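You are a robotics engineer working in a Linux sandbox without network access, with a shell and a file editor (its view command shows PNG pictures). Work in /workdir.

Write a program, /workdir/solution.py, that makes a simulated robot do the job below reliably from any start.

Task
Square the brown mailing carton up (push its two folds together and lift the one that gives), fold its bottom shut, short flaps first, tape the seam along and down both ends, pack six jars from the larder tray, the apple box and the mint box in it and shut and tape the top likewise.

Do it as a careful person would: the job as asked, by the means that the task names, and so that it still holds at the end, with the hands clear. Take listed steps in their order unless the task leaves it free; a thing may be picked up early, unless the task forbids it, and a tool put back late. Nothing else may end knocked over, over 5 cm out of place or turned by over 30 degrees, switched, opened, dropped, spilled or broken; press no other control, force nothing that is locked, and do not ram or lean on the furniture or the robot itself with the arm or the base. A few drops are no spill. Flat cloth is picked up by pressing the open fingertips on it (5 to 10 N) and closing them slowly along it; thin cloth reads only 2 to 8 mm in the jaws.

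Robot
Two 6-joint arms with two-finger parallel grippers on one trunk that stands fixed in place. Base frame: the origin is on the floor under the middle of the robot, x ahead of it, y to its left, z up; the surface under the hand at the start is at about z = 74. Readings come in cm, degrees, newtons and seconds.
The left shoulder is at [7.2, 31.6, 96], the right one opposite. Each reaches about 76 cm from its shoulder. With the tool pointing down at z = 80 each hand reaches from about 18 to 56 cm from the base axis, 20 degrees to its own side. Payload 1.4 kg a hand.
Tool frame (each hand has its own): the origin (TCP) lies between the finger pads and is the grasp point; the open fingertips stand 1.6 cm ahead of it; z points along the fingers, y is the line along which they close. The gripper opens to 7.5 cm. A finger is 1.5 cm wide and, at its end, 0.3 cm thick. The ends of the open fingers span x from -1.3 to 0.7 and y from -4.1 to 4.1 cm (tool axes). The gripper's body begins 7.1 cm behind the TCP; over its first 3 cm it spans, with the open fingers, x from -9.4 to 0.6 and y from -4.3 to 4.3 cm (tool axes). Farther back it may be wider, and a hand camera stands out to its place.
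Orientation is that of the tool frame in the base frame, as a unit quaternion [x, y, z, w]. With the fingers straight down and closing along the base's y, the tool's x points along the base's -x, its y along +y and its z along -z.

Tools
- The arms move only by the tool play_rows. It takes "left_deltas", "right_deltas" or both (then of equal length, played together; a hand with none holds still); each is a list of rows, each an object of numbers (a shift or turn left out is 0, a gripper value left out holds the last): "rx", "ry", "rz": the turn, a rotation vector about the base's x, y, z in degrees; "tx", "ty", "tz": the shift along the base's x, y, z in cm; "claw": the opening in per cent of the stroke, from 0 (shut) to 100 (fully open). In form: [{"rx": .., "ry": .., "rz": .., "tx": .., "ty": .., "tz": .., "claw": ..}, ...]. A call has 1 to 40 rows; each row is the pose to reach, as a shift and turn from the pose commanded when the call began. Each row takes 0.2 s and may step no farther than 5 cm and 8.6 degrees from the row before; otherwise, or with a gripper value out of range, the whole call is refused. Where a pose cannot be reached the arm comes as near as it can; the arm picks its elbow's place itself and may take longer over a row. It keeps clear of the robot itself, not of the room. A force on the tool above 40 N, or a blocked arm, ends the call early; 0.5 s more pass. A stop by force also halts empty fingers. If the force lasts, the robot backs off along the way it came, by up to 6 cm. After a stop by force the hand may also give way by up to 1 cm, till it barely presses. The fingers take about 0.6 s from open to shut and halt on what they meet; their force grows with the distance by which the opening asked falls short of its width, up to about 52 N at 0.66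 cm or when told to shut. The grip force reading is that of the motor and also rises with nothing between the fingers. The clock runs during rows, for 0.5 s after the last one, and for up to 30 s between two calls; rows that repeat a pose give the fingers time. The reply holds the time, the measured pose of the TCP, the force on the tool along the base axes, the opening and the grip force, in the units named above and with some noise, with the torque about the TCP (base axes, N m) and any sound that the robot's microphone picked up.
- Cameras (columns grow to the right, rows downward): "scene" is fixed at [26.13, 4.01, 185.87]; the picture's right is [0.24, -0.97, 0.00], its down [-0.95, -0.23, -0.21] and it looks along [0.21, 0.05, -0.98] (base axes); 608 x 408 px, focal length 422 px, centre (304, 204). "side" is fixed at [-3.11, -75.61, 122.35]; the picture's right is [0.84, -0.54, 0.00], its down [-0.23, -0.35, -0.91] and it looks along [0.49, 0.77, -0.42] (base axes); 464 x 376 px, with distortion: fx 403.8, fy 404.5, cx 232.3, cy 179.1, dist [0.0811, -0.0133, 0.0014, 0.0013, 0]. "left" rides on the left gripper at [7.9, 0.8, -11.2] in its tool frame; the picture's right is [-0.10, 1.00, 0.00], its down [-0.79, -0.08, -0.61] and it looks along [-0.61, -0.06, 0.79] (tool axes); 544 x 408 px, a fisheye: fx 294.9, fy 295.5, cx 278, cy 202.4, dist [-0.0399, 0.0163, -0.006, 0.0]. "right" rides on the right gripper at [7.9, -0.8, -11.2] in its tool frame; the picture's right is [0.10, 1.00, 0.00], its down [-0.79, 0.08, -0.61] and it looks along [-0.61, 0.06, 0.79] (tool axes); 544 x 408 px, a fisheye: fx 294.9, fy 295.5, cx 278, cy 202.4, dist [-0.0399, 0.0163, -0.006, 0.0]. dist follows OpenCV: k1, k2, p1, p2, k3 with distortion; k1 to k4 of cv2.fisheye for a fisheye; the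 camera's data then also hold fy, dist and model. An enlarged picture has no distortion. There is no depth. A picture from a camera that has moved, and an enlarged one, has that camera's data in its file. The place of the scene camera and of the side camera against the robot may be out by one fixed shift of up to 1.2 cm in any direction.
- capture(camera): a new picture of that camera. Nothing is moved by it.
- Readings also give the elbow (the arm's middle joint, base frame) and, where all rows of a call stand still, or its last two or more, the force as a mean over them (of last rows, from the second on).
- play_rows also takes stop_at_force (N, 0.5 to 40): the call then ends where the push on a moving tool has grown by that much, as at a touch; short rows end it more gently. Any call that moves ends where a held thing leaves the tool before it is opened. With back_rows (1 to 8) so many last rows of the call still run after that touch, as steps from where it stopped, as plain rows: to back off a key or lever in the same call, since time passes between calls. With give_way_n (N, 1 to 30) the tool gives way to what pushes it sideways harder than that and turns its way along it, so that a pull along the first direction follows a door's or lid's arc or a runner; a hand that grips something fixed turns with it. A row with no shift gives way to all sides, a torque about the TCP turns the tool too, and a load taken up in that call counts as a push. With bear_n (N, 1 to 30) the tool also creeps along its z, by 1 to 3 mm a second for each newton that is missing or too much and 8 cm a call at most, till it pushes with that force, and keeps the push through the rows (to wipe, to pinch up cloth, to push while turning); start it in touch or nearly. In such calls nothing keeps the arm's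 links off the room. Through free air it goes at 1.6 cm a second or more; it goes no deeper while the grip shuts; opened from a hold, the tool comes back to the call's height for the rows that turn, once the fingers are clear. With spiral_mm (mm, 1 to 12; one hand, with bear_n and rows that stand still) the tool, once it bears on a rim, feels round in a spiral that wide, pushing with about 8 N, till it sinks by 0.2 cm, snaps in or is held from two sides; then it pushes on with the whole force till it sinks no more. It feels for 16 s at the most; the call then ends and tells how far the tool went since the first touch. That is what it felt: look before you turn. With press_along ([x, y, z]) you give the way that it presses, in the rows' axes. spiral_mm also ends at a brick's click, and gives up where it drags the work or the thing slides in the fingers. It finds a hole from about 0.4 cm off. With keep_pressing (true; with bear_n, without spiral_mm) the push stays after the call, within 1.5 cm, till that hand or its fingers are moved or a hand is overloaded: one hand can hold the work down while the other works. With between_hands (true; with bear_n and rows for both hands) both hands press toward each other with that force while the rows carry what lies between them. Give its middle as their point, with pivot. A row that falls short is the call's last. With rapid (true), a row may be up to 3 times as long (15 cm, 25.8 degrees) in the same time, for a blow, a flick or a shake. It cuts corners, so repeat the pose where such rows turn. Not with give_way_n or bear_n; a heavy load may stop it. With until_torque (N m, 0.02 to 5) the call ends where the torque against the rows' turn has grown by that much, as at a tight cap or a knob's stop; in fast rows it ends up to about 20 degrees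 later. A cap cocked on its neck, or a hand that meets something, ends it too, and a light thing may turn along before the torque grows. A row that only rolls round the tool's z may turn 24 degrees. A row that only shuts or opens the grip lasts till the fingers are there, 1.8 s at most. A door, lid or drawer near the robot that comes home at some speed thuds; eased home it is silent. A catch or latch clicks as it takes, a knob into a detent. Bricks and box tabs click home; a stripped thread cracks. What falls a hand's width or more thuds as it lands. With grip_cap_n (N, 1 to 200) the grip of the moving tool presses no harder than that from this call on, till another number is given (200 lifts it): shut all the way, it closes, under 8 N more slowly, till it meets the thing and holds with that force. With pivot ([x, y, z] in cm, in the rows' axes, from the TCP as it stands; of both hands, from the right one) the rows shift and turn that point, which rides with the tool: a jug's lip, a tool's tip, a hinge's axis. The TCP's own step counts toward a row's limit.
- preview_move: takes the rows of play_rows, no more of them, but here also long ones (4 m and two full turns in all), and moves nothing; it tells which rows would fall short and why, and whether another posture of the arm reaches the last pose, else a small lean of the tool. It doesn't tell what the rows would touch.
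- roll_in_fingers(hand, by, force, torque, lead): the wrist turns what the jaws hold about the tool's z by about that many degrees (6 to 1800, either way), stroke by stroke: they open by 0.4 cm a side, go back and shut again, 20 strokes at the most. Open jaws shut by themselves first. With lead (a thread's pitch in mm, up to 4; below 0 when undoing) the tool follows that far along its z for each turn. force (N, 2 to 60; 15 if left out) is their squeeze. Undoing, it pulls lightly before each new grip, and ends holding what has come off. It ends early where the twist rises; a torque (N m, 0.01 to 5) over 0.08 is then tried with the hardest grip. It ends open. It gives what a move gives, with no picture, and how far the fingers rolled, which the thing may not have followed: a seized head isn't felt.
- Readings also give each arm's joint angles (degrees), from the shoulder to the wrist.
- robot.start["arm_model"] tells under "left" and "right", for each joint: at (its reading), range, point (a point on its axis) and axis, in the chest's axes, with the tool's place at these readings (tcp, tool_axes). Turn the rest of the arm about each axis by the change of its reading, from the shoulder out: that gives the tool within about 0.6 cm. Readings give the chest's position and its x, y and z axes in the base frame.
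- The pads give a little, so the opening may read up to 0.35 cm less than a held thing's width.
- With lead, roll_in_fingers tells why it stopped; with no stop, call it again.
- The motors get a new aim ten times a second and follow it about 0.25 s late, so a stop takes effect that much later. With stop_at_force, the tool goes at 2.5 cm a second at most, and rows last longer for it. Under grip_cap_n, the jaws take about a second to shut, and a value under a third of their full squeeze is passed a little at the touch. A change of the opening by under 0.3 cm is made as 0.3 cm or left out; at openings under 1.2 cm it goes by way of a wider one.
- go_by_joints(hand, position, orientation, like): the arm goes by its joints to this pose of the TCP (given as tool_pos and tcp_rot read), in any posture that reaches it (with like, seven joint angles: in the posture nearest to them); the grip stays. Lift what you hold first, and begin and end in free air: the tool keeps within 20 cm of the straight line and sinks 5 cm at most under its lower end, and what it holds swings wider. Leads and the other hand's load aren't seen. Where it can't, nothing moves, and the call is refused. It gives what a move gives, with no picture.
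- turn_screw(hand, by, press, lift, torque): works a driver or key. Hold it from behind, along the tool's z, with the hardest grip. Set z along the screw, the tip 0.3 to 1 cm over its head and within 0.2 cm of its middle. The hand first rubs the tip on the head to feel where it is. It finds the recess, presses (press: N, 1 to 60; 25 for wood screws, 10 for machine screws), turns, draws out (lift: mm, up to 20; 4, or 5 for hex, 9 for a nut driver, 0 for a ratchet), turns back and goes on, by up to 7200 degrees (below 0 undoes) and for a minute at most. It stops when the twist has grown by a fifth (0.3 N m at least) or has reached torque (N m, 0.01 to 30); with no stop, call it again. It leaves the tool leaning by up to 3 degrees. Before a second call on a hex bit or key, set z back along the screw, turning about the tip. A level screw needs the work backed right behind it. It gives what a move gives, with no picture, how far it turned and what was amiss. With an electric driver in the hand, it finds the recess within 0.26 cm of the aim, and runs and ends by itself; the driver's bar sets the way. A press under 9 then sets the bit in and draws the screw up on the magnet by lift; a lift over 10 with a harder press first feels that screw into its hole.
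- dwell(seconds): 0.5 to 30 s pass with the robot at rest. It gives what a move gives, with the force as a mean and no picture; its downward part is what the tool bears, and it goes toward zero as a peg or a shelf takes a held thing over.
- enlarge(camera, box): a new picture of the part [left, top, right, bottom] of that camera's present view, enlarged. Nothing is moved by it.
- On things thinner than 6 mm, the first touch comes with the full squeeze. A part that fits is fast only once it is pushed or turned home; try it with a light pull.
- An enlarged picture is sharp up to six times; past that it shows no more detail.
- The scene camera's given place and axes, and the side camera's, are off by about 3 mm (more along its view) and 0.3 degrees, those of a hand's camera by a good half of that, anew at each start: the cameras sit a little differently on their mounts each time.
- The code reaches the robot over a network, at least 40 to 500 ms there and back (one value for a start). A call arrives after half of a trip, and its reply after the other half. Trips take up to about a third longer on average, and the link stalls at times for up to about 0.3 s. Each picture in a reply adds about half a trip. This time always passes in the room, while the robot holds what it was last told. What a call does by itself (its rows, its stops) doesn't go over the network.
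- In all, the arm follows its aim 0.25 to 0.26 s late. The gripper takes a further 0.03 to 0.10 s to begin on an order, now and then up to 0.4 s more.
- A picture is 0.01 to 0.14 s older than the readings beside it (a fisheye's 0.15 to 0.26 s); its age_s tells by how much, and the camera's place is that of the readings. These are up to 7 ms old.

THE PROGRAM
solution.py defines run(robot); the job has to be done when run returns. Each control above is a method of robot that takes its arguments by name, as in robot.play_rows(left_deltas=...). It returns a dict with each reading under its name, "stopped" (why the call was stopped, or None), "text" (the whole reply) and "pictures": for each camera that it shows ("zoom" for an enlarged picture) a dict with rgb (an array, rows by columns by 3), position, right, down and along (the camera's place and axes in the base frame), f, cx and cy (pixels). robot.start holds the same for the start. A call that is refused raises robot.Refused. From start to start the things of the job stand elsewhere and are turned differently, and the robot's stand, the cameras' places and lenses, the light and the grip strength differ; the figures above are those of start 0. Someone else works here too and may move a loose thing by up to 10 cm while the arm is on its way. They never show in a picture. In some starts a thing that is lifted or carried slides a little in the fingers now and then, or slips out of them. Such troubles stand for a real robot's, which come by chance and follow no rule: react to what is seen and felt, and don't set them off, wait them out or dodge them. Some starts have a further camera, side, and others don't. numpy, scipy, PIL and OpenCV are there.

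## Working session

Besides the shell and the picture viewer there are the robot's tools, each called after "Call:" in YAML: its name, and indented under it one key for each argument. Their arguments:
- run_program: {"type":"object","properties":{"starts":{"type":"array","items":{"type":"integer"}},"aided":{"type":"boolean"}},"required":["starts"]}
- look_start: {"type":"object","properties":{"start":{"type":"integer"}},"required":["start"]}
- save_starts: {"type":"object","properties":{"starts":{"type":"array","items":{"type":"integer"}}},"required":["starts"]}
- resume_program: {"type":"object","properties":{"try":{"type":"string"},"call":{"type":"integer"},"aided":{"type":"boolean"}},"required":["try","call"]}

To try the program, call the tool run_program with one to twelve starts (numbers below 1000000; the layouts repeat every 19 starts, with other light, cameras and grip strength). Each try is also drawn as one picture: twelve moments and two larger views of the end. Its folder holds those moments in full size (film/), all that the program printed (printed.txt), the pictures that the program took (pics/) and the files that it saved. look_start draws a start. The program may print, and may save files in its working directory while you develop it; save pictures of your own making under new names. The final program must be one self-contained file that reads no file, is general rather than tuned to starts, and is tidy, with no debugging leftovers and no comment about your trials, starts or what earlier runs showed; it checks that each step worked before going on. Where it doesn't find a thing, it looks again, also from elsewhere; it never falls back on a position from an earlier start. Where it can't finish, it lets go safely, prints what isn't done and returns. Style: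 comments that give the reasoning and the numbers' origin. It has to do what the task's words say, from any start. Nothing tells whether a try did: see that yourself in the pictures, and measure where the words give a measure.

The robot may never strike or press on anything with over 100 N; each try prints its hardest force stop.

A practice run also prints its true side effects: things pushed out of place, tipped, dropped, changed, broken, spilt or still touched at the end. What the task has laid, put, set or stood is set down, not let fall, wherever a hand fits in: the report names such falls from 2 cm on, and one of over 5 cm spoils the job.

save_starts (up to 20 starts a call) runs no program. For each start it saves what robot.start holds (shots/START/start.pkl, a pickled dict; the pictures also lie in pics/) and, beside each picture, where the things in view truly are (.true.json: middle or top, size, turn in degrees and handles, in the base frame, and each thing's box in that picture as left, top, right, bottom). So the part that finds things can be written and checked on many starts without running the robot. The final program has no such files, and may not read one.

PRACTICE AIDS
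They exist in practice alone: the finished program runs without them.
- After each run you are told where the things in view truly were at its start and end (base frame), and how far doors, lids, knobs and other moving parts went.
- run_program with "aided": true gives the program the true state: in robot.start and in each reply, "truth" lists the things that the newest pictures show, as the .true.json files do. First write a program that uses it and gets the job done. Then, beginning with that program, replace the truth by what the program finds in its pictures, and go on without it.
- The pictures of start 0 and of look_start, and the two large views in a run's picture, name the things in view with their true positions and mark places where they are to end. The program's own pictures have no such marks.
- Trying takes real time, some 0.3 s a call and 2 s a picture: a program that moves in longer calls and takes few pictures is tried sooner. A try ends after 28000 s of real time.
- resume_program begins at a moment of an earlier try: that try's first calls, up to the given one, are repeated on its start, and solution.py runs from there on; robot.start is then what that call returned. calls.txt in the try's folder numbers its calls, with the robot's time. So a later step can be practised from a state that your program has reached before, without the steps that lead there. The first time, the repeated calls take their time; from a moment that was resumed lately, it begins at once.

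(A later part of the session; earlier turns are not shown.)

```bash
cd /workdir; cat src/h_bench.py
```

```text
# ------------------------------------------------------------ handling things

PARK = {s: Pose((14, 56 * hand_sign(s), 98), down(60 * hand_sign(s))) for s in SIDES}
READY = {s: Pose((27, 42 * hand_sign(s), 100), down(20 * hand_sign(s), 15)) for s in SIDES}
BOXES = {"apple box": "red", "mint box": "green"}


class Bench:
    """What stands on the bench, and the handling of single things."""

    def __init__(self, robot):
        self.rig = Rig(robot)
        self.things = self.rig.obstacles
        self.in_hand = {}

    @property
    def carton(self):
        return self.things["carton"]

    def loose(self, kind=Thing):
        return [t for t in self.things.values() if isinstance(t, kind)]

    # ---- looking

    def map(self):
        bench = map_bench(self.rig)
        middle = bench.seen & (np.abs(bench.points[..., 1]) < 45) & (np.abs(bench.points[..., 0] - 55) < 20)
        bench.wood = self.rig.wood["scene"] = wood_tint(bench.rgb[middle])
        return bench

    def survey(self):
        rig = self.rig
        rig.move(**PARK, step=4.5, turn=8.2)
        bench = self.map()
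        inside = np.abs(find_flat_carton(bench).inv()(bench.points))
        calibrate(rig, bench, bench.seen & ((inside[..., 0] > FLAT_WIDE / 2 + 3) | (inside[..., 1] > FLAT_LONG / 2 + 3)))
        self.corner = vec(*find_bench_edges(bench))
        # The instruction card stands at the back of the bench, 52 cm or more behind its edge.
        self.things["card"] = Block(Pose((self.corner[0] + 57, 0, TABLE)), (10, 200, 70))
        rig.move(**PARK, step=4.5, turn=8.2)
        self.take_stock(self.map())

    def support(self, points):
        """How far these points are inside the bench's front edge and right end."""
        return np.min(np.atleast_2d(points)[:, :2] - self.corner)

    def on_bench(self, point, depth=50):
        """At first the things of the job stand within 50 cm of the bench's edge and 112 cm of its right end."""
        return self.support(point) > 0 and np.all(point[:2] < self.corner + (depth, depth + 62))

    def take_stock(self, bench):
        """Finds the things of the job on a map of the bench."""
        def find(things, floor=TABLE, others=()):
            fits = things[0].rests[0].sightings(bench, vec(*self.corner + (25, 56), TABLE), 56, floor, others)
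            poses = [pose for _, pose in fits if self.on_bench(pose.p)]
            if len(poses) < len(things):
                raise Failed("cannot find the " + things[-1].name)
            for thing, pose in zip(things, poses):
                self.things[thing.name], thing.pose = thing, pose
            return things

        self.things["carton"] = tube(find_flat_carton(bench), FLAT)
        gun = find([Gun("tape gun")])
        places_ = [jar.centre for jar in find([Jar("jar %d" % k) for k in range(1, 7)], TABLE + TRAY_FLOOR, gun)]
        low, high = np.min(places_, 0)[:2], np.max(places_, 0)[:2]
        self.things["tray"] = Block(Pose((*(low + high) / 2, TABLE + 0.7)), (*high - low + 10, 1.4))
        for name, colour in BOXES.items():
            find([Box(name, colour)], TABLE, gun)

    def over_carton(self, point):
        return not self.carton.lying and np.all(np.abs(self.carton.pose.inv()(point)[:2]) < (HALF_LONG, HALF_WIDE))

    def in_carton(self, point):
        return self.over_carton(point) and self.carton.height == ON_BOTTOM and self.carton.angles[FIRST] < 30

    def in_tray(self, point):
        """How far a point is inside the tray's rim."""
        tray = self.things["tray"]
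        return np.min((tray.half - np.abs(tray.pose.inv()(point)))[:2])

    def floor_under(self, point):
        if self.over_carton(point):
            return TABLE + (FLOOR if self.in_carton(point) else self.carton.height + 0.25)
        return TABLE + TRAY_FLOOR * (self.in_tray(point) > 0)

    def search(self, thing, view, near, half):
        """Where a view shows a thing within half cm of a place, not counting the others: None if it doesn't."""
        others = [t for t in self.loose() if t is not thing]
        hidden = [t for t in others if thing.fallen or not isinstance(t, type(thing))]
        floor, fits = TABLE if thing.fallen else self.floor_under(near), []
        for rest in thing.rests if thing.fallen else [thing.rest]:
            for score, pose in rest.sightings(view, near, half, floor, hidden, [thing.pose] * (not thing.fallen)):
                centre = pose(thing.middle)
                if self.on_bench(centre, 56) and all(np.linalg.norm(centre - t.centre) > 3 for t in others):
                    # Of the poses that look the same, the one nearest to the last; and on the surface that is there.
                    turn = rotvec(thing.pose.R @ pose.R.T)[2] * (rest is thing.rest)
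                    pose = pose.turned(EZ, rest.period * round(turn / rest.period) if rest.period else turn, centre)
                    sight = centre - view.pose.p
                    fits.append((score, pose.shifted(sight / sight[2] * (self.floor_under(centre) - floor))))
        self.note("fits", thing.name, [(round(float(s), 2), p(thing.middle).round(1).tolist()) for s, p in fits[:6]])
        return max(fits, key=lambda f: f[0] if thing.fallen else -change(f[1], thing.pose), default=(0, None))[1]

    def clear_view(self, poses):
        for side, arm in self.rig.arms.items():
            if not arm.push.any():
                self.rig.travel(side, poses[side])

    def wide_views(self, near):
        """Views of the bench with the place that each is searched round: from above, then from a hand held high."""
        self.clear_view(PARK)
        yield self.map(), vec(*self.corner + (25, 56), TABLE), 62
        for point in [near] + [vec(self.corner[0] + 28, y, TABLE) for y in (-55, -20, 20, 50)]:
            side = SIDES[int(point[1] < 0)]
            toward = heading(point - vec(6, 30 * hand_sign(side), 0))
            self.make_way(side)
            self.rig.travel(side, eased(side, Pose((*(point - 8 * level(toward))[:2], 101), down(toward))), 100)
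            yield self.rig.look(side), point, 28

    def refind(self, thing, side=None):
        """Looks where a thing is now, and tells how far it has moved: from the hand over it, else from above with the
        hands out of the way, and at last all over the bench, in whatever way it may lie."""
        rig, found = self.rig, None
        if side and not thing.fallen:
            found = self.search(thing, rig.look(side), thing.centre, 7)
        if found is None and not thing.fallen:
            self.clear_view(READY)
            found = self.search(thing, rig.close_up(thing.centre, 26), thing.centre, 20)
        if found is None:
            thing.fallen = True
            found = next(filter(None, (self.search(thing, *view) for view in self.wide_views(thing.centre))), None)
        if found is None:
            raise Failed("cannot find the " + thing.name)
        moved, thing.pose, thing.fallen = change(thing.pose, found), found, False
        return moved

    # ---- room

    def margins(self, work, ignore=()):
        """One by one: the support, the room to the joint limits (4 degrees count as 1 cm), and the distance to other things."""
        if len(work.feet):
            yield self.support(work.feet)
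        for side, pose, _ in work.holds:
            yield self.rig.arms[side].room(pose) / 4
        others = [thing for name, thing in self.things.items() if name not in ignore]
        for balls in itertools.chain(work.shapes, (arm_and_hand(*hold) for hold in work.holds)):
            yield min(thing.distance(balls) for thing in others)

    def opening(self, thing, grip, pose):
        """The claw for going round a thing; there is little room in the carton."""
        return claw_for(thing.jaws(grip) + (1.2 if self.in_carton(pose(thing.middle)) else 3))

    def reach(self, side, thing, grip, pose=None):
        """The margins for taking a thing by a grip, or for setting it down so at another place."""
        pose = pose or thing.pose
        hold, claw = pose @ grip, self.opening(thing, grip, pose)
        hand = placed(hold, hand_shape(round(STROKE * claw / 100, 1)))
        yield 5 * (np.min(hand[:, 2] - hand[:, 3]) - TABLE)       # half a centimetre over the bench is ample
        yield from self.margins(Work([(side, hold.shifted(rise * EZ), claw) for rise in (0, HOVER)], [], []), (thing.name, "tray", "bench"))

    def handiest(self, side, thing, grips, pose=None):
        """The first of these grips that is handy, or else the best one; and its margin."""
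        return best(grips, lambda g: self.reach(side, thing, g, pose), 1.0)

    def free_places(self, thing, rests, count=40):
        """Poses in which a thing would have room on the bench or on the tray, the nearest first."""
        others = [t for name, t in self.things.items() if name not in (thing.name, "tray", "bench")]
        radius = np.linalg.norm(thing.balls[:, :3] - thing.middle, axis=1).max()
        near = Pose((min(thing.centre[0], 42), thing.centre[1], TABLE))
        points = (p.p for p in places(np.arange(20, 61, 3), np.arange(-60, 61, 3), [0], near))
        points = (p for p in points if self.support(p) > 5 and abs(self.in_tray(p)) > 3.2 and not self.over_carton(p)
                  and min(t.distance(np.array([[*p + 3 * EZ, min(radius, 6)]])) for t in others) > 1.5)
        for point in itertools.islice(points, count):
            for rest, yaw in itertools.product(rests, range(0, 360, 30)):
                pose = place(*point[:2], yaw, self.floor_under(point)) @ rest.pose
                if min(t.distance(thing.shape(pose)) for t in others) > 1.5:
                    yield pose

    # ---- taking and putting

    def take(self, side, thing, grips):
        """Lifts a thing by the first grip that is handy, and tells which that was; None if there is none."""
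        rig, arm, rest, misses = self.rig, self.rig.arms[side], thing.rest, 0
        for _ in range(6):
            grip, margin = self.handiest(side, thing, grips)
            if margin < 0.4 or thing.rest is not rest:
                return None
            claw, above = self.opening(thing, grip, thing.pose), backed_off(thing.pose @ grip, HOVER)
            rig.travel(side, above, claw)
            if self.refind(thing, side) > 1.2:
                continue
            hold = thing.pose @ grip
            rig.travel(side, above, claw)
            rig.move(**{side: backed_off(hold, 3.5)}, step=2)
            if not rig.move(**{side: hold}, step=1, hold=1, stop_at_force=18):
                rig.move(**{side: hold}, claw=0, hold=2, grip_cap_n=thing.squeeze)
                if abs(arm.gap - thing.jaws(grip)) < 0.6:
                    thing.home = thing.home or thing.pose
                    self.in_hand[side] = self.things.pop(thing.name), grip
                    arm.carry(thing.shape(grip.inv()), grip.inv()(thing.middle), thing.weight, arm.gap)
                    rig.move(**{side: hold.shifted(HOVER * EZ)}, step=2)
                    return grip
            rig.move(**{side: arm.aim}, claw=claw, hold=1, grip_cap_n=200)
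            rig.move(**{side: backed_off(hold, HOVER)}, step=2)
            thing.fallen, misses = True, misses + 1
            if misses == 2:
                break
            self.refind(thing)
        raise Failed("cannot get hold of the " + thing.name)

    def lower(self, side, hold):
        """Sinks a held thing to just over its place; tells whether it got there, or nearly so if it hangs lower than it did."""
        touched = self.rig.move(**{side: hold.shifted(0.8 * EZ)}, step=1.5, stop_at_force=14)
        return not touched or self.rig.arms[side].at.p[2] - hold.p[2] < 1.75

    def let_go(self, side, pose, opening=2.0):
        """Stands the held thing down from just over its place, opens the fingers and lifts them off it."""
        rig, arm = self.rig, self.rig.arms[side]
        thing, grip = self.in_hand.pop(side)
        hold = pose @ grip
        arm.carry()
        self.things[thing.name], thing.pose = thing, pose
        # Heights are known to 0.35 cm; the arm yields by that much at about 6 N.
        hold = Pose((*hold.p[:2], max(hold.p[2] - 0.3, arm.aim.p[2] - (0.2 if arm.adrift else 1.1))), hold.R)
        rig.move(**{side: hold}, step=0.5, hold=1)
        rig.move(**{side: arm.aim}, claw=claw_for(thing.jaws(grip) + opening), hold=2, grip_cap_n=200)
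        rig.move(**{side: backed_off(hold, 3)}, step=2)

    def put(self, side, pose):
        thing, grip = self.in_hand[side]
        hold, self.rig.arms[side].held = pose @ grip, thing.shape(grip.inv())
        self.rig.travel(side, hold.shifted(HOVER * EZ))
        if not self.lower(side, hold):
            raise Failed("something is in the way of the " + thing.name)
        self.let_go(side, pose)
        self.rig.move(**{side: backed_off(hold, HOVER)})

    def usable(self, thing, pose, holds=None):
        """Those of the holds (side, grip), or of all that there are, by which a thing can be handled at this pose."""
        holds = itertools.product(SIDES, thing.grips()) if holds is None else holds
        return (hold for hold in holds if all(m > 0.5 for m in self.reach(hold[0], thing, hold[1], pose)))

    def make_way(self, side):
        """Takes the other hand aside, unless it holds something down."""
        other = SIDES[side == "left"]
        if not self.rig.arms[other].push.any():
            self.rig.travel(other, READY[other])

    def shift(self, thing, goals):
        """Moves a thing to one of these poses and tells so; or else to a place where it can be gripped anew to get there."""
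        def best_move(poses):
            return best(((pose, hold) for pose in poses for hold in now), lambda m: itertools.chain(
                self.reach(m[1][0], thing, m[1][1], m[0]), self.reach(m[1][0], thing, m[1][1])), 1.2)

        now = list(self.usable(thing, thing.pose))
        move, margin = best_move(goals)
        direct = margin > 0.5
        if now and not direct:
            last = list({h: 0 for goal in goals[::1 + len(goals) // 12] for h in self.usable(thing, goal)})
            move, margin = best_move(p for p in self.free_places(thing, thing.rests[:2]) if any(self.usable(thing, p, last)))
        self.note("shift", thing.name, len(now), direct, margin, move and (move[1][0], move[0](thing.middle).round(1), move[0].R[2].round(1)))
        if margin <= 0.5:
            raise Failed("the %s is out of reach" % thing.name)
        pose, (side, grip) = move
        self.make_way(side)
        if self.take(side, thing, [grip]) is None:
            return False
        self.put(side, pose)
        return direct

    def bring(self, thing, goal):
        if change(thing.pose, goal) > 2 and not any(self.shift(thing, [goal]) for _ in range(4)):
            raise Failed("the %s cannot be brought to its place" % thing.name)

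    def fetch(self, side, thing, grips):
        """Lifts a thing by one of these grips; if it lies on its side or too far off, it is first set down anew."""
        for _ in range(4):
            grip = thing.rest is thing.rests[0] and self.take(side, thing, grips)
            if grip:
                return grip
            goals = (p for p in self.free_places(thing, thing.rests[:1]) if self.handiest(side, thing, grips, p)[1] > 0.9)
            self.shift(thing, list(itertools.islice(goals, 200)))
        raise Failed("the %s is out of reach" % thing.name)

    # ---- righting a fallen tape gun

    def room_for(self, gun, poses):
        """The margins for the gun to pass through these poses and stay at the last."""
        return self.margins(Work([], [gun.shape(p) for p in poses], poses[-1](np.array([HUB, ROLLER]))), (gun.name, "bench"))

    def room_to_topple(self, gun, pose):
        return min(self.room_for(gun, [toppled(pose, angle) for angle in (30, 60, 90)]))

    def fingertips_to(self, gun, start, end):
        """Brings the shut fingertips of the handier arm to 2 cm over a point; tells its side and its poses at both points."""
        def margins(way):
            side, first, last = way
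            yield from self.margins(Work([(side, p, 0) for p in (first, last, first.shifted(4 * EZ))], [], []), (gun.name,))
            yield 2 * gun.distance(arm_and_hand(side, first.shifted(2 * EZ), 0))

        ways = ((side, tip_at(start, R), tip_at(end, R)) for lean in range(0, 61, 10) for side in SIDES
                for toward in range(-90, 91, 30) for roll in (0, 45, -45, 90, -90) for R in [down(toward + roll, lean, toward)])
        (side, first, last), margin = best(ways, margins)
        self.note("fingertips", side, start, end, first.R[:, 2], margin)
        if margin < 0.5:
            raise Failed("the tape gun is out of reach")
        self.make_way(side)
        self.rig.travel(side, first.shifted(4 * EZ), 0)
        self.rig.move(**{side: first.shifted(2 * EZ)}, step=1)
        return side, first, last

    def topple(self, gun):
        """Pushed high up on its roll, it tips before it slides; past 25 degrees it goes on by itself."""
        top, way = gun.pose(HUB) + 3.5 * EZ, unit(gun.pose.R[:, 2] * (-1, -1, 0))
        side, first, last = self.fingertips_to(gun, top - 5.5 * way, top + 4 * way)
        self.rig.move(**{side: [first, last]}, step=0.7)
        self.rig.move(**{side: last.shifted(5 * EZ)})
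        gun.pose = toppled(gun.pose)

    def drag(self, gun):
        """Rubber fingertips on the hub hold better than the gun does on the bench: draws it to where it can be gripped."""
        def margins(shift):
            yield from self.room_for(gun, [gun.pose.shifted(t * shift) for t in (0.4, 0.7, 1)])
            # Failing that, it is drawn toward the middle of the arms' reach.
            yield 2 if any(self.usable(gun, gun.pose.shifted(0.8 * shift))) else 1 - abs((gun.centre + shift)[0] - 40) / 40

        shift, _ = best((d * level(h) for d in (6, 10, 14, 18) for h in range(90, 271, 15)), margins)
        hub = gun.pose(HUB) + (GUN_Z * abs(gun.pose.R[2, 2]) + ROLL_RADIUS * np.linalg.norm(gun.pose.R[2, :2])) * EZ
        side, first, last = self.fingertips_to(gun, hub, hub + shift)
        rise = self.rig.feel({side: first.shifted(0.8 * EZ)}, most=2.3).get(side, -2) + 0.8
        self.rig.move(**{side: first.shifted(rise * EZ)}, push=-7 * EZ, rows=2)
        self.rig.move(**{side: last.shifted(rise * EZ)}, push=6 * unit(shift) - 7 * EZ, step=1)
        self.rig.move(**{side: last.shifted(4 * EZ)}, push=0)
        gun.pose = gun.pose.shifted(shift)

    def right_gun(self, gun):
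        """Brings the gun to lie on its plate within reach. From its hub it gets there by way of its roll."""
        for _ in range(7):
            handy, on_edge = any(self.usable(gun, gun.pose)), abs(gun.pose.R[2, 2]) < 0.25
            self.note("right gun", gun.pose(HUB), gun.pose.R[2], handy, on_edge and self.room_to_topple(gun, gun.pose))
            if handy and gun.rest is gun.rests[0]:
                return
            if on_edge and self.room_to_topple(gun, gun.pose) > 0.5 * handy - 3 * (not handy):
                self.topple(gun)
            elif handy:
                self.shift(gun, [*self.free_places(gun, gun.rests[:1]),
                                 *(p for p in self.free_places(gun, gun.rests[1:], 120) if self.room_to_topple(gun, p) > 2)])
            else:
                self.drag(gun)
            gun.fallen = True
            self.refind(gun)
        raise Failed("the tape gun cannot be laid on its plate")

    def withdraw(self, side):
        """Frees a hand and takes it clear. What it still holds is set down; what it has lost is noted as fallen."""
        rig, arm = self.rig, self.rig.arms[side]
        arm.contact = TIP
        if side in self.in_hand and arm.jaws and not arm.lost_load():
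            thing, grip = self.in_hand[side]
            thing.pose = arm.at @ grip.inv()
            rig.move(**{side: arm.aim.shifted(2 * EZ)}, push=0, step=1)
            pose, margin = best(self.free_places(thing, thing.rests), lambda p: self.reach(side, thing, grip, p), 1.2)
            self.put(side, pose if margin > 0.4 else thing.home)
        elif side in self.in_hand:
            thing, grip = self.in_hand.pop(side)
            self.things[thing.name], thing.fallen = thing, True
            thing.pose = place(*(arm.at @ grip.inv()).p[:2], 0) @ thing.rests[0].pose
        pinching = arm.gap > 0.15 and arm.claw < 1
        arm.carry()
        if pinching or arm.adrift or arm.push.any():
            rig.move(**{side: arm.aim}, claw=claw_for(arm.gap + 1.2) if pinching else None, push=0, rows=3, grip_cap_n=200)
            rig.move(**{side: eased(side, arm.aim.shifted(2.5 * EZ), room=2)}, step=1)
        rig.travel(side, READY[side])
```

```bash
cd /workdir; cat src/e_world.py; cat src/c_things.py
```

```text
# ------------------------------------------------------- things and their holds

HOVER = 7.0       # the height over a grip from which a thing is looked at, and to which it is lifted
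UPRIGHT, ON_SIDE, ON_FACE, UPSIDE_DOWN = np.eye(3), rot(EY, 90), rot(EX, 90), rot(EX, 180)


def claw_for(gap):
    return 100 * min(gap, STROKE) / STROKE


def backed_off(hold, distance):
    """A hold left straight upward; but along the fingers, as far as one of them lies under what they grip."""
    y, z = hold.R[:, 1], hold.R[:, 2]
    return hold.shifted(distance * unit(EZ - y * y[2] - abs(y[2]) * z))


def top_grip(yaw, lean):
    """The pads on the upper 1.8 cm of a jar or box; the hand leans toward its camera."""
    return tip_at(vec(0, 0, -0.7), down(yaw, -lean), vec(-0.3, 0, 0.5))


class Thing:
    """A loose thing. Its kind has a shape (balls), a weight (N) that acts at its middle, and its rests, the proper one first.

    home is where it was first taken from; a fallen one has yet to be found, in whatever rest.
    """
    squeeze = 200

    def __init__(self, name, pose=None):
        self.name, self.pose, self.home, self.fallen = name, pose, None, False

    @property
    def centre(self):
        return self.pose(self.middle)

    @property
    def rest(self):
        return max(self.rests, key=lambda r: r.pose.R[2] @ self.pose.R[2])

    def shape(self, pose=None):
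        return placed(pose or self.pose, self.balls)

    def distance(self, balls):
        return Balls(self.shape()).distance(balls)

    def grips(self):
        """By its top while it stands; else across its middle, at a slant that lets the hand stand it up."""
        if self.rest is self.rests[0]:
            return [top_grip(yaw, -lean) for lean in range(0, 71, 10) for yaw in self.yaws]
        return [tip_at(self.middle, down(yaw, s * lean), vec(-0.3, 0, 0.7))
                for lean in (40, 55, 30, 70, 90, 110, 125, 145, 170) for s in (1, -1) for yaw in self.yaws]


class Jar(Thing):
    weight, middle, tall, yaws = 1.5, vec(0, 0, -JAR_HEIGHT / 2), JAR_HEIGHT, range(0, 360, 30)
    balls = np.vstack([ring(vec(0, 0, z), JAR_RADIUS - 0.8, 8, 0.8) for z in (-0.8, -5.8)] + [chain((0, 0, -2.5), (0, 0, -4.1), JAR_RADIUS)])
    whole = [(0.7, ("gold", "red", "label"), JAR_SOLIDS), (0.3, ("gold",), LID_SOLIDS)]
    rests = [Rest(UPRIGHT, middle, JAR_HEIGHT / 2, [(1, ("gold",), LID_SOLIDS)], (0, 0, 0), 2.1, 0, 0.4),
             Rest(ON_SIDE, middle, JAR_RADIUS, whole, middle, 2.1, 360, 0.3),
             Rest(UPSIDE_DOWN, middle, JAR_HEIGHT / 2, whole, middle, 2.1, 0, 0.3)]

    def jaws(self, grip):
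        """Its width between the fingers in this grip."""
        return 2 * JAR_RADIUS


class Box(Thing):
    weight, middle, tall, yaws = 0.5, vec(0, 0, -BOX[2] / 2), BOX[2], range(0, 360, 90)
    balls = np.column_stack([brick(BOX * (-0.5, -0.5, -1) + 0.7, BOX * (0.5, 0.5, 0) - 0.7), np.full(27, 0.85)])
    squeeze = 12      # light card is spoilt by a hard grip

    def __init__(self, name, colour):
        Thing.__init__(self, name)
        whole = [(1, (colour, "label"), BOX_SOLIDS)]
        # The label sits nearer to the top, which tells the ends of a lying box apart.
        self.rests = [Rest(UPRIGHT, self.middle, BOX[2] / 2, whole, (0, 0, 0), 1.5, 180, 0.28),
                      Rest(ON_FACE, self.middle, BOX[1] / 2, whole + [(-0.1, (colour,), LABEL_SOLIDS)], self.middle, 1.5, 360, 0.3),
                      Rest(ON_SIDE, self.middle, BOX[0] / 2, whole, self.middle, 1.5, 180, 0.3)]

    def jaws(self, grip):
        return BOX[0] if abs(grip.R[0, 1]) > 0.7 else BOX[1]


class Gun(Thing):
    weight, middle = 3.7, vec(4, 1.5, 0)
    balls = np.vstack([ring(HUB + z * EZ, 4.0, 14, 1.35) for z in (-1.5, 1.3)] + [
        chain((-12, 0, 0), (0, 0, 0), 1.3), chain(ROLLER - 1.7 * EZ, ROLLER + 1.7 * EZ, ROLLER_RADIUS),
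        chain((15.5, 0, -2), (15.5, 0, 2), 0.9), chain((16, -3, -2.2), (1, -2, -2.2), 0.7),
        chain((15.5, 0, -2.2), (9, 2, -2.2), 0.7), chain((-1, -0.8, -2.2), (-1, 3, -2.2), 0.7)])
    rests = [Rest(UPRIGHT, middle, GUN_Z, [(1, ("red",), GUN_SOLIDS)], HUB + 2.5 * EZ, 3.3, 360, 0.42),
             Askew(rot(EY, -20.6) @ rot(EX, -90))]      # on its roll and the end of its handle

    @property
    def rest(self):
        return self.rests[int(self.pose.R[2, 2] < LYING_FLAT)]

    def jaws(self, grip):
        return 2.2

    def grips(self):
        """By the handle. Where it lies at first, it can only be reached with the camera toward the handle's end."""
        if self.rest is self.rests[0]:
            return [Pose((-3.4, 0, z), rot(EX, roll) @ down(0, lean)) for roll in (0, 20, -20) for z in (-0.7, 0.2)
                    for lean in (25, 12, 38, 50)] + [TAPE_GRIP] + [Pose((-3.4, 0, -0.7), down(180, lean)) for lean in (15, 30)]
        grips = [Pose((x, 0, 0), rot(EX, face + roll) @ down(yaw, lean)) @ Pose(0.5 * EZ)
                 for roll in (0, 20, -20) for x in (-3.6, -6) for face in (0, 90, 180, 270)
                 for yaw, lean in ((0, 25), (0, 45), (0, 10), (180, 0), (180, 25), (180, -25))]
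        head = Balls(self.balls[self.balls[:, 1:3].any(1)])     # all that is not on the handle's axis
        return [g for g in grips if (self.pose @ g).R[2, 2] < -0.3 and head.distance(placed(g, hand_shape(5.2))) > 0.5]


def toppled(pose, angle=90):
    """The gun that stands on its roll, tipped over toward its plate."""
    way = unit(pose.R[:, 2] * (-1, -1, 0))
    return pose.turned(np.cross(EZ, way), angle, pose(HUB) + GUN_Z * way - ROLL_RADIUS * EZ)


# The carton's frame lies under its middle, z toward the flaps that are worked on, x toward the left arm.
# The flaps are named by the way they face; FIRST and SECOND are the long ones in the order of folding.
NEAR, FAR, FIRST, SECOND = range(4)
FACING = (EX, -EX, -EY, EY)
HALF_LONG, HALF_WIDE, HINGE_TO_EDGE = (LONG + CARD) / 2, (WIDE + CARD) / 2, 7.6
# Height of the long flaps' hinges with the carton on its open flaps, and on its shut bottom; the short ones' lie 0.4 lower.
ON_FLAPS, ON_BOTTOM, FLOOR = 17.2, 9.8, 0.75


def flap_frame(flap, height, angle):
    """At the middle of a flap's hinge: x out of its outer face, z toward its free edge. Upright is 0 degrees, shut 90."""
    out, short = FACING[flap], flap in (NEAR, FAR)
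    along = np.cross(EZ, out)
    hinge = out * (HALF_LONG if short else HALF_WIDE) + (height - 0.4 * short) * EZ
    return Pose(hinge, np.column_stack([out, along, EZ])).turned(along, -angle)


def on_flap(flap, height, angle, radius, shift=0.0):
    return flap_frame(flap, height, angle)(CARD / 2, 0, radius) + shift


class Carton:
    """The opened carton; skew is the angle by which its walls are out of square."""

    def __init__(self, pose, height, angles=(0, 0, 0, 0), skew=0.0, taped=False):
        self.pose, self.height, self.angles, self.skew, self.taped = pose, height, list(angles), skew, taped

    @property
    def lying(self):
        return self.pose.R[2, 2] < 0.5

    @property
    def middle(self):
        return self.pose(0, 0, self.height - DEEP / 2)

    def changed(self, pose=None, skew=None, flap=None, angle=None):
        angles = [angle if k == flap else a for k, a in enumerate(self.angles)]
        return Carton(pose or self.pose, self.height, angles, self.skew if skew is None else skew, self.taped)

    def released(self):
        """With neither hand nor tape on them, flaps spring back to some 55 degrees; a long one keeps the short ones down."""
        angles = [a if k < FIRST and self.angles[FIRST] > 30 else min(a, 55) for k, a in enumerate(self.angles)]
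        return Carton(self.pose, self.height, angles, self.skew)

    def panels(self):
        """The four walls and the four flaps, each as its frame (see flap_frame), half width and length."""
        sin, cos = level(self.skew)[1::-1]
        along, across = WIDE / 2 * sin, WIDE / 2 * (1 - cos)
        sheared = [Pose(across * EY).turned(EZ, self.skew, LONG / 2 * FACING[k] + across * EY) for k in (NEAR, FAR)]
        sheared += [Pose((along, 2 * across, 0)), Pose((-along, 0, 0))]
        walls = [(k, 180, ((WIDE, LONG)[k >= FIRST] + CARD * cos) / 2, self.height - 0.4 * (k < FIRST)) for k in range(4)]
        flaps = [(k, a, (7.2, LONG / 2)[k >= FIRST], HINGE_TO_EDGE) for k, a in enumerate(self.angles)]
        return [(self.pose @ sheared[k] @ flap_frame(k, self.height, a), half, length) for k, a, half, length in walls + flaps]

    def distance(self, balls):
        return min(Block(frame @ Pose((0, 0, length / 2)), (CARD, 2 * half, length)).distance(balls) for frame, half, length in self.panels())


# Squaring, in the flat carton's frame. The lower long wall stays on the bench; the short wall to its right swings up.
LEFT_STOP, RIGHT_LIFT = vec(-0.3, -0.3, 1.6), vec(-0.3, -STROKE / 2, 1.6)
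SWING_Y = FLAT_LONG / 2 - LONG
FLAT = 2        # degrees at which the short walls of the flat carton stand


def drag(side):
    """Shut fingertips on top of the flat carton; leaning, they reach further."""
    return tip_at(vec(-2, 11 * hand_sign(side), 1.0), down(0, 20, -30 * hand_sign(side)))


def left_stop(apart=0.0, rise=0.0):
    """The shut left fingers stand on the bench at the left fold, leaning out so that the wall can rise past them."""
    return tip_at(vec(-2, FLAT_LONG / 2 + apart, 0.33 + rise), rot(EX, -30) @ down(), LEFT_STOP)


def right_lift(angle, apart=0.0, rise=0.0):
    """The outer right finger's inner face on the right fold, with the short wall raised to this angle."""
    fold = vec(-2, SWING_Y, 0.23 + rise) + rot(EX, -angle) @ vec(0, -WIDE, 0) - apart * EY
    return tip_at(fold, rot(EX, 14 + angle / 6) @ down(), RIGHT_LIFT)


def right_straddle(angle, lean=12, drop=1.45):
    """The right hand astride the upper right corner: one finger beside the short wall, the other on top of the carton."""
    a = math.radians(angle)
    corner = vec(-2, SWING_Y - WIDE * math.cos(a), 0.7 + WIDE * math.sin(a))
    point = corner + vec(0, drop / math.tan(a) - CARD / math.sin(a), -drop)
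    return tip_at(point, rot(EY, -22) @ rot(EX, lean) @ down(), RIGHT_LIFT)


def tube(flat, angle):
    """The carton that lay flat there, its bottom flaps toward the robot, with its short walls raised to this angle."""
    middle = vec(FLAT_WIDE / 2, SWING_Y + LONG / 2 - WIDE / 2 * math.cos(math.radians(angle)), WIDE / 2 + CARD)
    return Carton(flat @ Pose(middle, np.column_stack([EY, -EZ, -EX])), ON_FLAPS, skew=angle - 90)


SLANTS = (42, 36, 48, 30, 54)


def flap_hold(height, slant, bend):
    """The left hand on the upper long flap. It comes in at a slant and bends the flap out, as a level wrist is out of reach."""
    hold = Pose((0.5, -HALF_WIDE, height + 5.9), tool_axes(rot(EY, slant) @ -EZ, EX))
    return hold.turned(EX, bend, vec(0, -HALF_WIDE, height))


def raising(carton, goal, slant):
    """The left hand's way from the carton as it lies or stands to where it is to stand; the carton keeps 2 cm above the bench."""
    tall, start = carton.height + HINGE_TO_EDGE, carton.pose
    middle, hull = vec(0, 0, tall / 2), brick((-11, -7.85, 0), (11, 7.85, tall))
    turn, path = wrap(heading(goal.R[:, 0]) - heading(start.R[:, 0])), []
    for t in np.linspace(0, 1, 13):
        R = rot(EZ, t * turn) @ start.R @ rot(EX, 90 * t * carton.lying)
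        pose = tip_at((1 - t) * start(middle) + t * goal(middle), R, middle)
        pose = pose.shifted((TABLE + 2 * min(1, 8 * t) - pose(hull)[:, 2].min()) * EZ)
        path.append(pose @ flap_hold(carton.height, slant, (18 - 8 * t) * carton.lying))
    return path


# Folding, in the carton's frame. The empty carton weighs 1 N and a flap resists with 3 to 4 N, so every
# push on a flap has to point mostly downward, or the carton slides or tips.
TIP_EDGE = vec(0.3, 0, 1.6)
FORK_X = {FIRST: 8.2, SECOND: 6.5}


def short_fold(flap, height, angle):
    """The nearly level backs of the shut right fingers on a short flap's edge; late in the fold, their tips on its face."""
    R = rot(EX, -14 if flap == FAR else -8) @ down(heading(-FACING[flap]), -30)
    up_the_back = np.interp(angle, [0, 45, 65, 75], [3, 2.4, 2, 0])
    point = on_flap(flap, height, angle, np.interp(angle, [65, 75], [HINGE_TO_EDGE, 5.6]), -0.5 * EY)
    return tip_at(point, R, vec(-0.5, 0, 1.6) + up_the_back * vec(-0.69, 0, -0.72))


def bar(height, rise):
    """The right hand laid on its back: fingertips and heel, 11 cm apart, hold both short flaps down."""
    return tip_at(vec(5.8, 2.8, height - 0.22 + rise), rot(EX, -2 * max(rise - 2, 0)) @ down(180, -35), vec(-0.5, 0, 1.6))


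def fork(flap, height, angle, wider=0.0):
    """The left hand astride a long flap, and its opening. The outer pad bears on the edge, where it does not slip,
    and the inner fingertip keeps it there; then the hand stands up and opens, so that both tips end on the lid."""
    out = FACING[flap]
    axis = np.cross(out, EZ)
    if flap == FIRST:
        gap = np.interp(angle, [0, 10, 20, 30, 40, 52, 62, 72, 82, 90], [3.1, 2.25, 1.65, 1.2, 0.8, 0.8, 1.7, 2.6, 3.1, 3.3])
    else:
        gap = np.interp(angle, [0, 20, 40, 52, 62, 72, 90], [3.6, 2.6, 2.0, 2.0, 3.4, 4.8, 4.8])
    roll = np.interp(angle, [0, 52, 62, 72, 82, 90], [50, 50, 44, 22, 8, 0])
    R = rot(axis, roll) @ down(180, 58)
    depth = np.interp(angle, [0, 40, 60, 80], [1.8, 1.6, 1.6, 1.9])
    point = on_flap(flap, height, angle, HINGE_TO_EDGE, FORK_X[flap] * EX) - depth * rot(axis, max(angle, roll)) @ EZ
    return tip_at(point, R, vec(0.5, np.sign(out @ R[:, 1]) * (gap + wider) / 2, 1.6)), gap + wider


def pin(height):
    """The shut right fingers on the first long flap."""
    return tip_at(on_flap(FIRST, height, 90, 5.8, -2 * EX), down(-90, 18), TIP_EDGE)


def corner_holds(height):
    """The left fingers on the lid's near corner. The hand leans far out, so that the forearm passes beside the gun's handle;
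    the fingers stay side by side, since the edge of one that lies flat on the lid digs into it."""
    return [tip_at(vec(9.3, -6.3, height + 0.25), rot(level(90 + toward), -lean) @ down(toward + roll), TIP_EDGE)
            for lean, toward, roll in ((55, 140, 30), (60, 140, 15), (64, 130, 15))]


# Only with the camera over the roll can the arm reach all the poses of taping.
TAPE_GRIP = Pose((-1.6, 0, -0.7), down(180))
# The roller's way round the near corner (x, height over the lid, the gun's pitch), clear of the corner itself.
ROUND_CORNER = ((10.3, 1.5, 38), (12.2, 1.5, 44), (13.1, 0.6, 48), (13.1, -1.3, 50))


def gun_at(height, x, z, pitch, y=0.0):
    """The gun in the carton's frame, by its roller's place over the lid; at no pitch it hangs straight down."""
    R = rot(EY, pitch) @ np.column_stack([-EZ, -EX, EY])
    return tip_at(vec(x, y, height + 0.25 + z), R, ROLLER)


# Where the standing carton's end walls are pinched to lay it down: level with its weight, and 4 cm beside it.
PINCH = vec(0, 4, 10.8)
PINCH_TIPS = dict(left=vec(-0.5, 0, 1.6), right=vec(0.6, 0, 1.6))
PINCH_LYING = PINCH[1] + HALF_WIDE + CARD / 2       # its height when the carton lies
PINCH_CLEAR = 17.5                                  # and when the carton's farthest corner swings 1.5 cm over the bench
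BEFORE_PINCH = Pose(-EY)                            # where it stands beforehand, seen from the spot where it is laid down


def lid_drag(side):
    """Shut fingertips near opposite corners of the taped carton, where they have the most leverage to turn it."""
    s = hand_sign(side)
    return tip_at(vec(9 * s, -5.5 * s, ON_FLAPS + 0.25), down(-130 - 15 * s, 36))


def pinch(side, axis, apart=0.0):
    """One corner of a shut hand's tips on an end wall, so that the carton can swing round the axis frame's x."""
    R = down(160, 60) @ rot(EZ, -90) if side == "left" else down(-40, 55) @ rot(EZ, 65)
    return axis @ tip_at((HALF_LONG + CARD / 2 + apart) * hand_sign(side) * EX, R, PINCH_TIPS[side])


def beside_pinch(side, axis):
    pose = pinch(side, axis, 2)
    return pose.shifted(3 * EZ - 5 * pose.R[:, 2])


def laid_down(spot):
    """The taped carton as it lies with its pinched places over this spot, its open flaps toward the robot."""
    return Carton(spot @ Pose((0, PINCH[2] - ON_BOTTOM - HINGE_TO_EDGE, HALF_WIDE + CARD / 2), np.column_stack([EX, -EZ, EY])), ON_BOTTOM)


# Places in the carton for six jars and then the boxes: x, y, the hand's heading, its lean toward the camera, and the offset
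# at which it comes down. They are the outcome of a numerical search for the widest gap, 0.9 cm, that hand and load keep
# on their way down from the flaps and from what is packed before.
Slot = collections.namedtuple("Slot", "x y yaw lean dx dy")
SLOTS = [Slot(*s) for s in (
    (4.3, 4.7, 279, 2, -0.8, -1.2), (7.9, 0.3, 169, 3, -0.6, -0.7), (4.3, -4.4, 133, 10, -1.5, 0.7), (0.9, -0.1, 186, 0, -1.5, 0),
    (-2.0, -4.7, 90, 3, -2.9, 0.9), (-1.5, 4.7, 274, 3, -2.9, -0.9), (-7.7, -2.6, 363, 23, 0.5, 2.0), (-7.2, 4.0, 309, 5, 0.2, -0.6))]


def slot_pose(slot, tall):
    return Pose((slot.x, slot.y, FLOOR + tall), rot(EZ, slot.yaw))


# Jars and boxes have their origin in the middle of their top; the gun has it at the front of its handle, x toward the roller.
JAR_RADIUS, JAR_HEIGHT, LID_HEIGHT, TRAY_FLOOR = 2.5, 6.6, 1.3, 0.4
BOX = vec(5.6, 3.4, 7.2)
GUN_Z, HUB, ROLL_RADIUS, ROLLER, ROLLER_RADIUS = 2.9, vec(5.9, 2.5, 0), 5.35, vec(16.45, -3.4, 0), 1.2


def prism(corners, low, high):
    return np.array([(*corner, z) for z in (low, high) for corner in corners])


def drum(middle, radius, low, high):
    return prism(ring(np.zeros(3), radius, 28, 0)[:, :2], low, high) + middle


def brick(low, high):
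    return np.array(list(itertools.product(*(np.linspace(a, b, 3) for a, b in zip(low, high)))))


LID_SOLIDS = [drum((0, 0, 0), JAR_RADIUS - 0.1, -LID_HEIGHT, 0)]
JAR_SOLIDS = [drum((0, 0, 0), JAR_RADIUS - 0.1, -JAR_HEIGHT + 0.2, 0)]
BOX_SOLIDS = [brick(BOX * (-0.5, -0.5, -1), BOX * (0.5, 0.5, 0))]
LABEL_SOLIDS = [brick((-2.3, -1.7, -4.5), (2.3, 1.7, -1.6))]
HANDLE = np.vstack([brick((-13, -1.1, -0.8), (0, 1.1, 0.8)), brick((-13, -0.6, -1.3), (0, 0.6, 1.3))])
GUN_SOLIDS = [drum(HUB, 3.75, 2.4, 2.5), HANDLE]
# The gun from its side plate up: plate, hub, roll, the tape on its way to the roller, handle, and the hub's other face.
GUN_PARTS = [("grey", prism([(-1.7, 3.6), (-1.7, -1.5), (16.5, -4.3), (17.2, -3.2), (15, -1), (7.5, 3.6)], -GUN_Z, -2.6)),
             ("red", drum(HUB, 3.75, -2.5, -2.4)), ("gold", drum(HUB, ROLL_RADIUS, -2.4, 2.4)),
             ("gold", prism([(11, 4.3), (15.3, -4), (16.4, -4.6)], -2.4, 2.4)), ("red", HANDLE), ("red", GUN_SOLIDS[0])]


def tints(view):
    """Red over green and green over blue, as logarithms and counted from the colour that the bench has in this camera."""
    c = blur(log_colours(view.rgb), 0.7)
    return c[..., 0] - c[..., 1] - view.wood[0], c[..., 1] - c[..., 2] - view.wood[1]


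def wood_tint(colours):
    c = log_colours(colours).reshape(-1, 3)
    return np.median(c[:, :2] - c[:, 1:], axis=0)


def likeness(view, colour):
    """From 0 to 1. Against the wood, grey reads (-0.2, -0.35), green (-0.5, 0.1), lids and tape (0.2, 0.45),
    and red (0.7, -0.25), or as little as (0.15, -0.3) where it mirrors the lamp."""
    a, b = tints(view)
    margins = {"red": (1.5 * (a - b - 0.35), 1.5 * (a + 0.03)), "green": (1.5 * (-0.25 - a), b + 0.22),
               "gold": (1.3 * (b - 0.2), 0.3 - a + b), "grey": (-0.17 - b, 0.05 - a)}[colour]
    return np.clip(0.5 + 2.5 * np.minimum(*margins), 0, 1)


def colour_image(view, colours, near):
    """The likeness to any of these colours; with "label" among them, gaps as wide as a label (3.3 cm) are filled in."""
    image = np.max([likeness(view, c) for c in colours if c != "label"], axis=0)
    if "label" in colours:
        image = cv2.morphologyEx(image, cv2.MORPH_CLOSE, disc(min(1.9 * cm_in_pixels(view, near), 40)))
    return image


def silhouette(view, balls, grow=0.0):
    """The pixels that these balls cover."""
    mask = np.zeros(view.rgb.shape[:2], np.uint8)
    for ball in balls:
        if (ball[:3] - view.pose.p) @ view.pose.R[:, 2] > 1:
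            middle = np.clip(view.pixel(ball[:3]), -4000, 4000).round().astype(int)
            cv2.circle(mask, tuple(map(int, middle)), int((ball[3] + grow) * cm_in_pixels(view, ball[:3])), 1, -1)
    return mask > 0


def uncovered(view, things):
    return ~silhouette(view, np.vstack([np.zeros((0, 4))] + [thing.shape() for thing in things]), 0.4)


def outline(view, points, n=48):
    """Evenly spread pixels on the outline of a convex solid, with the outward directions."""
    hull = cv2.convexHull(view.pixel(points).astype(np.float32))[:, 0]
    edges = np.roll(hull, -1, 0) - hull
    lengths = np.linalg.norm(edges, axis=1) + 1e-6
    ends = np.cumsum(lengths)
    along = (np.arange(n) + 0.5) / n * ends[-1]
    k = np.searchsorted(ends, along)
    way = edges[k] / lengths[k, None]
    return hull[k] + way * (along - ends[k] + lengths[k])[:, None], way[:, ::-1] * (1, -1)


def cm_in_pixels(view, point):
    return view.f[0] / ((point - view.pose.p) @ view.pose.R[:, 2] if not view.model else np.linalg.norm(point - view.pose.p))


def outline_score(view, image, solids, pose, reach):
    """How much more of a colour lies just inside than just outside the solids' outlines (1 at best).
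    What is out of the picture counts only a little against it."""
    px, out = (np.vstack(v) for v in zip(*(outline(view, pose(solid)) for solid in solids)))
    steps = reach * cm_in_pixels(view, pose.p) * vec(-1, -0.6, -0.25, 0.25, 0.6, 1)
    at = px + steps[:, None, None] * out
    values = ndimage.map_coordinates(image, [at[..., 1], at[..., 0]], order=1, cval=np.nan)
    found = values[:3].mean(0) - values[3:].mean(0)
    return np.nansum(found) / (0.3 * len(found) + 0.7 * np.isfinite(found).sum())


def nudged(pose, v):
    """The pose moved over the bench by v[:2] and turned by v[2] tenths of a radian."""
    return pose.shifted(vec(v[0], v[1], 0)).turned(EZ, 5.73 * v[2]) if len(v) > 2 else pose.shifted(vec(*v, 0))


def climb(score, pose, step, freedoms=3):
    """The best pose near this one, and its score."""
    first = np.vstack([np.zeros(freedoms), step * np.eye(freedoms)])
    best = optimize.minimize(lambda v: -score(nudged(pose, v)), first[0], method="Nelder-Mead",
                             options=dict(initial_simplex=first, xatol=0.04 * step, fatol=1e-3))
    return nudged(pose, best.x), -best.fun


def blobs(view, image, z, middle, half, radius):
    """Places at a height where a colour fills a disc of this radius, the fullest first."""
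    res = 0.25
    pts = grid(Pose((*middle[:2], z)), (-half, half), (-half, half), res)
    ahead = (pts - view.pose.p) @ view.pose.R[:, 2] > 1
    flat = pick(image, view.pixel(pts)) * ahead
    kernel = disc(radius / res).astype(np.float32)
    filled = blur(cv2.filter2D(flat, -1, kernel / kernel.sum()), 3)
    found = []
    while filled.max() > 0.45 and len(found) < 24:
        k = np.unravel_index(filled.argmax(), filled.shape)
        found.append(pts[k])
        filled[np.linalg.norm(pts - pts[k], axis=-1) < max(2 * radius, 3.5)] = 0
    return found


class Rest:
    """One way in which a thing can rest, by its axes and the height of its middle, and what it then looks like.

    parts are (weight, colours, solids); the first one's colours fill a disc of the given radius round the point blob.
    It looks the same after a turn by period degrees (0 if it is round), and is believed from the score least on.
    """

    def __init__(self, R, middle, height, parts, blob, radius, period, least):
        self.pose, self.middle, self.parts, self.blob = tip_at(height * EZ, R, middle), middle, parts, vec(*blob)
        self.radius, self.period, self.least = radius, period, least

    def guesses(self, point, eye):
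        if not self.period:
            return [tip_at(point, self.pose.R, self.blob)]
        # A blob may also be of a side, which shows nearer to the camera.
        away = unit(vec(*(point - eye)[:2], 0)) * self.pose(self.blob)[2]
        return [tip_at(point + d * away, rot(EZ, yaw) @ self.pose.R, self.blob) for d in (0, 0.2, 0.4) for yaw in range(0, self.period, 8)]

    def sightings(self, view, near, half, floor=TABLE, others=(), last=()):
        """(score, pose) wherever a view shows such a thing within half cm of a place, other things aside; the best first.
        At a pose where it was last seen, less of it has to show."""
        shown = uncovered(view, others)
        images = [colour_image(view, colours, near) * shown for _, colours, _ in self.parts]

        def score(reach, pose):
            return sum(w * outline_score(view, image, solids, pose, reach) for (w, _, solids), image in zip(self.parts, images))

        wide, fine, freedoms = functools.partial(score, 1.0), functools.partial(score, 0.35), 3 if self.period else 2
        guesses = [g for point in blobs(view, images[0], floor + self.pose(self.blob)[2], near, half, self.radius)
                   for g in sorted(self.guesses(point, view.pose.p), key=wide)[-3:]]
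        fits, kept = [climb(fine, climb(wide, g, 0.7, freedoms)[0], 0.25, freedoms)[::-1] for g in [*guesses, *last]], []
        for found, pose in sorted(fits, key=lambda f: -f[0]):
            least = self.least * (0.7 if any(change(pose, p) < 2 for p in last) else 1)
            if found > least and all(np.linalg.norm(pose(self.middle) - p(self.middle)) > 3 for _, p in kept):
                kept.append((found, pose))
        return kept


LYING_FLAT = math.cos(math.radians(20))


class Askew:
    """Any way for the gun to rest other than on its plate: on its roll, on its hub, or leaning on something."""
    COLOURS = ("grey", "red", "gold")
    CORNERS = np.vstack([solid for _, solid in GUN_PARTS])
    period = 360

    def __init__(self, R):
        self.pose = Pose((0, 0, -(self.CORNERS @ R[2]).min()), R)

    def borne_out(self, view, images, pose):
        """Draws the parts over each other: the area (square cm) that has the right colour, less that which has not."""
        parts = GUN_PARTS if pose.inv()(view.pose.p)[2] > 0 else GUN_PARTS[::-1]
        hulls = [cv2.convexHull(np.clip(view.pixel(pose(solid)), 0, images.shape[1::-1]).round().astype(np.int32)) for _, solid in parts]
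        left, top, width, height = cv2.boundingRect(np.vstack(hulls))
        seen = images[top:top + height, left:left + width]
        drawn = np.zeros((height, width, 3), np.float32)
        for (colour, _), hull in zip(parts, hulls):
            cv2.fillConvexPoly(drawn, hull - (left, top), [float(c == colour) for c in self.COLOURS])
        return np.vdot(seen, drawn[:seen.shape[0], :seen.shape[1]]) / cm_in_pixels(view, pose(HUB)) ** 2

    def sightings(self, view, near, half, floor=TABLE, others=(), last=()):
        """As for a Rest. One picture tells no height, so the lowest corner is taken to touch the floor."""
        shown = uncovered(view, others)
        likes = np.dstack([likeness(view, colour) for colour in self.COLOURS]) * shown[..., None]
        images = np.float32((2 * likes - 1) * (0.5, 1, 1) * shown[..., None])

        def landed(point, R):
            """The gun with its hub seen at this point."""
            sight = point - view.pose.p
            return tip_at(point + sight / sight[2] * (floor - ((self.CORNERS - HUB) @ R[2]).min() - point[2]), R, HUB)

        def score(pose):
            return self.borne_out(view, images, pose)

        def fitted(pose):
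            def moved(v):
                return landed(pose(HUB) + vec(*v[:2], 0), from_rotvec(8 * v[2:]) @ pose.R)
            found = optimize.minimize(lambda v: -score(moved(v)), np.zeros(5), method="Nelder-Mead",
                                      options=dict(initial_simplex=np.eye(6, 5, -1), xatol=0.08, fatol=0.2))
            return moved(found.x)

        turns = [rot(EZ, yaw) @ rot(EY, pitch) @ rot(EX, roll)
                 for yaw in range(0, 360, 15) for pitch in (-25, 0, 25) for roll in range(0, 360, 30)]
        if last:
            pose = climb(score, last[0], 0.5)[0]
        else:
            points = blobs(view, likes[..., 1:].max(-1), floor + 5, near, half, 3)
            guesses = sorted((landed(point, R) for point in points for R in turns), key=score)[-16:]
            pose = max((fitted(fitted(guess)) for guess in guesses), key=score, default=None)
        Bench.note(None, "askew", pose and (round(score(pose)), pose(HUB).round(1), pose.R[2].round(2)))
        # Seen edge on and with glare on the tape, the gun still makes 35 square cm; no other thing makes more than 0.
        return [(score(pose), pose)] if pose and score(pose) > 15 and pose.R[2, 2] < LYING_FLAT else []


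def gun_sits_right(view, gun):
    """Whether the dark ring round the held gun's hub shows where it should; half a centimetre there is one at the roller."""
    dark = np.minimum(cv2.morphologyEx(blur(log_colours(view.rgb.max(-1)), 1.0), cv2.MORPH_BLACKHAT, disc(7)), 0.8)
    circle, shift = ring(vec(5.8, 2.75, 2.17), 3.85, 72, 0)[:, :3], np.zeros(3)
    for half, pitch, soft in ((1.2, 0.15, 4), (0.2, 0.04, 1)):
        shifts = shift + lattice(-half * np.ones(3), half * np.ones(3), pitch)[:, :3]
        scores = pick(blur(dark, soft), view.pixel(gun(circle + shifts[:, None]))).mean(1)
        shift = shifts[scores.argmax()]
    Bench.note(None, "hub", shift, float(scores.max()))
    return scores.max() > 0.28 and np.linalg.norm(shift) < 0.5


def find_bench_edges(bench):
    """The x of the bench's front edge and the y of its right end: the floor is greyer than the wood."""
    wood = tints(bench)[1] > -0.14
    edges = []
    for axis, band in ((0, np.abs(bench.points[..., 1]) < 45), (1, np.abs(bench.points[..., 0] - 55) < 14)):
        votes = np.where(band & bench.seen, np.where(wood, 1.0, -1.0), 0.0).sum(1 - axis)
        edges.append(np.take(bench.points, np.argmax(np.cumsum(votes)), axis)[0, axis])
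    return edges
```

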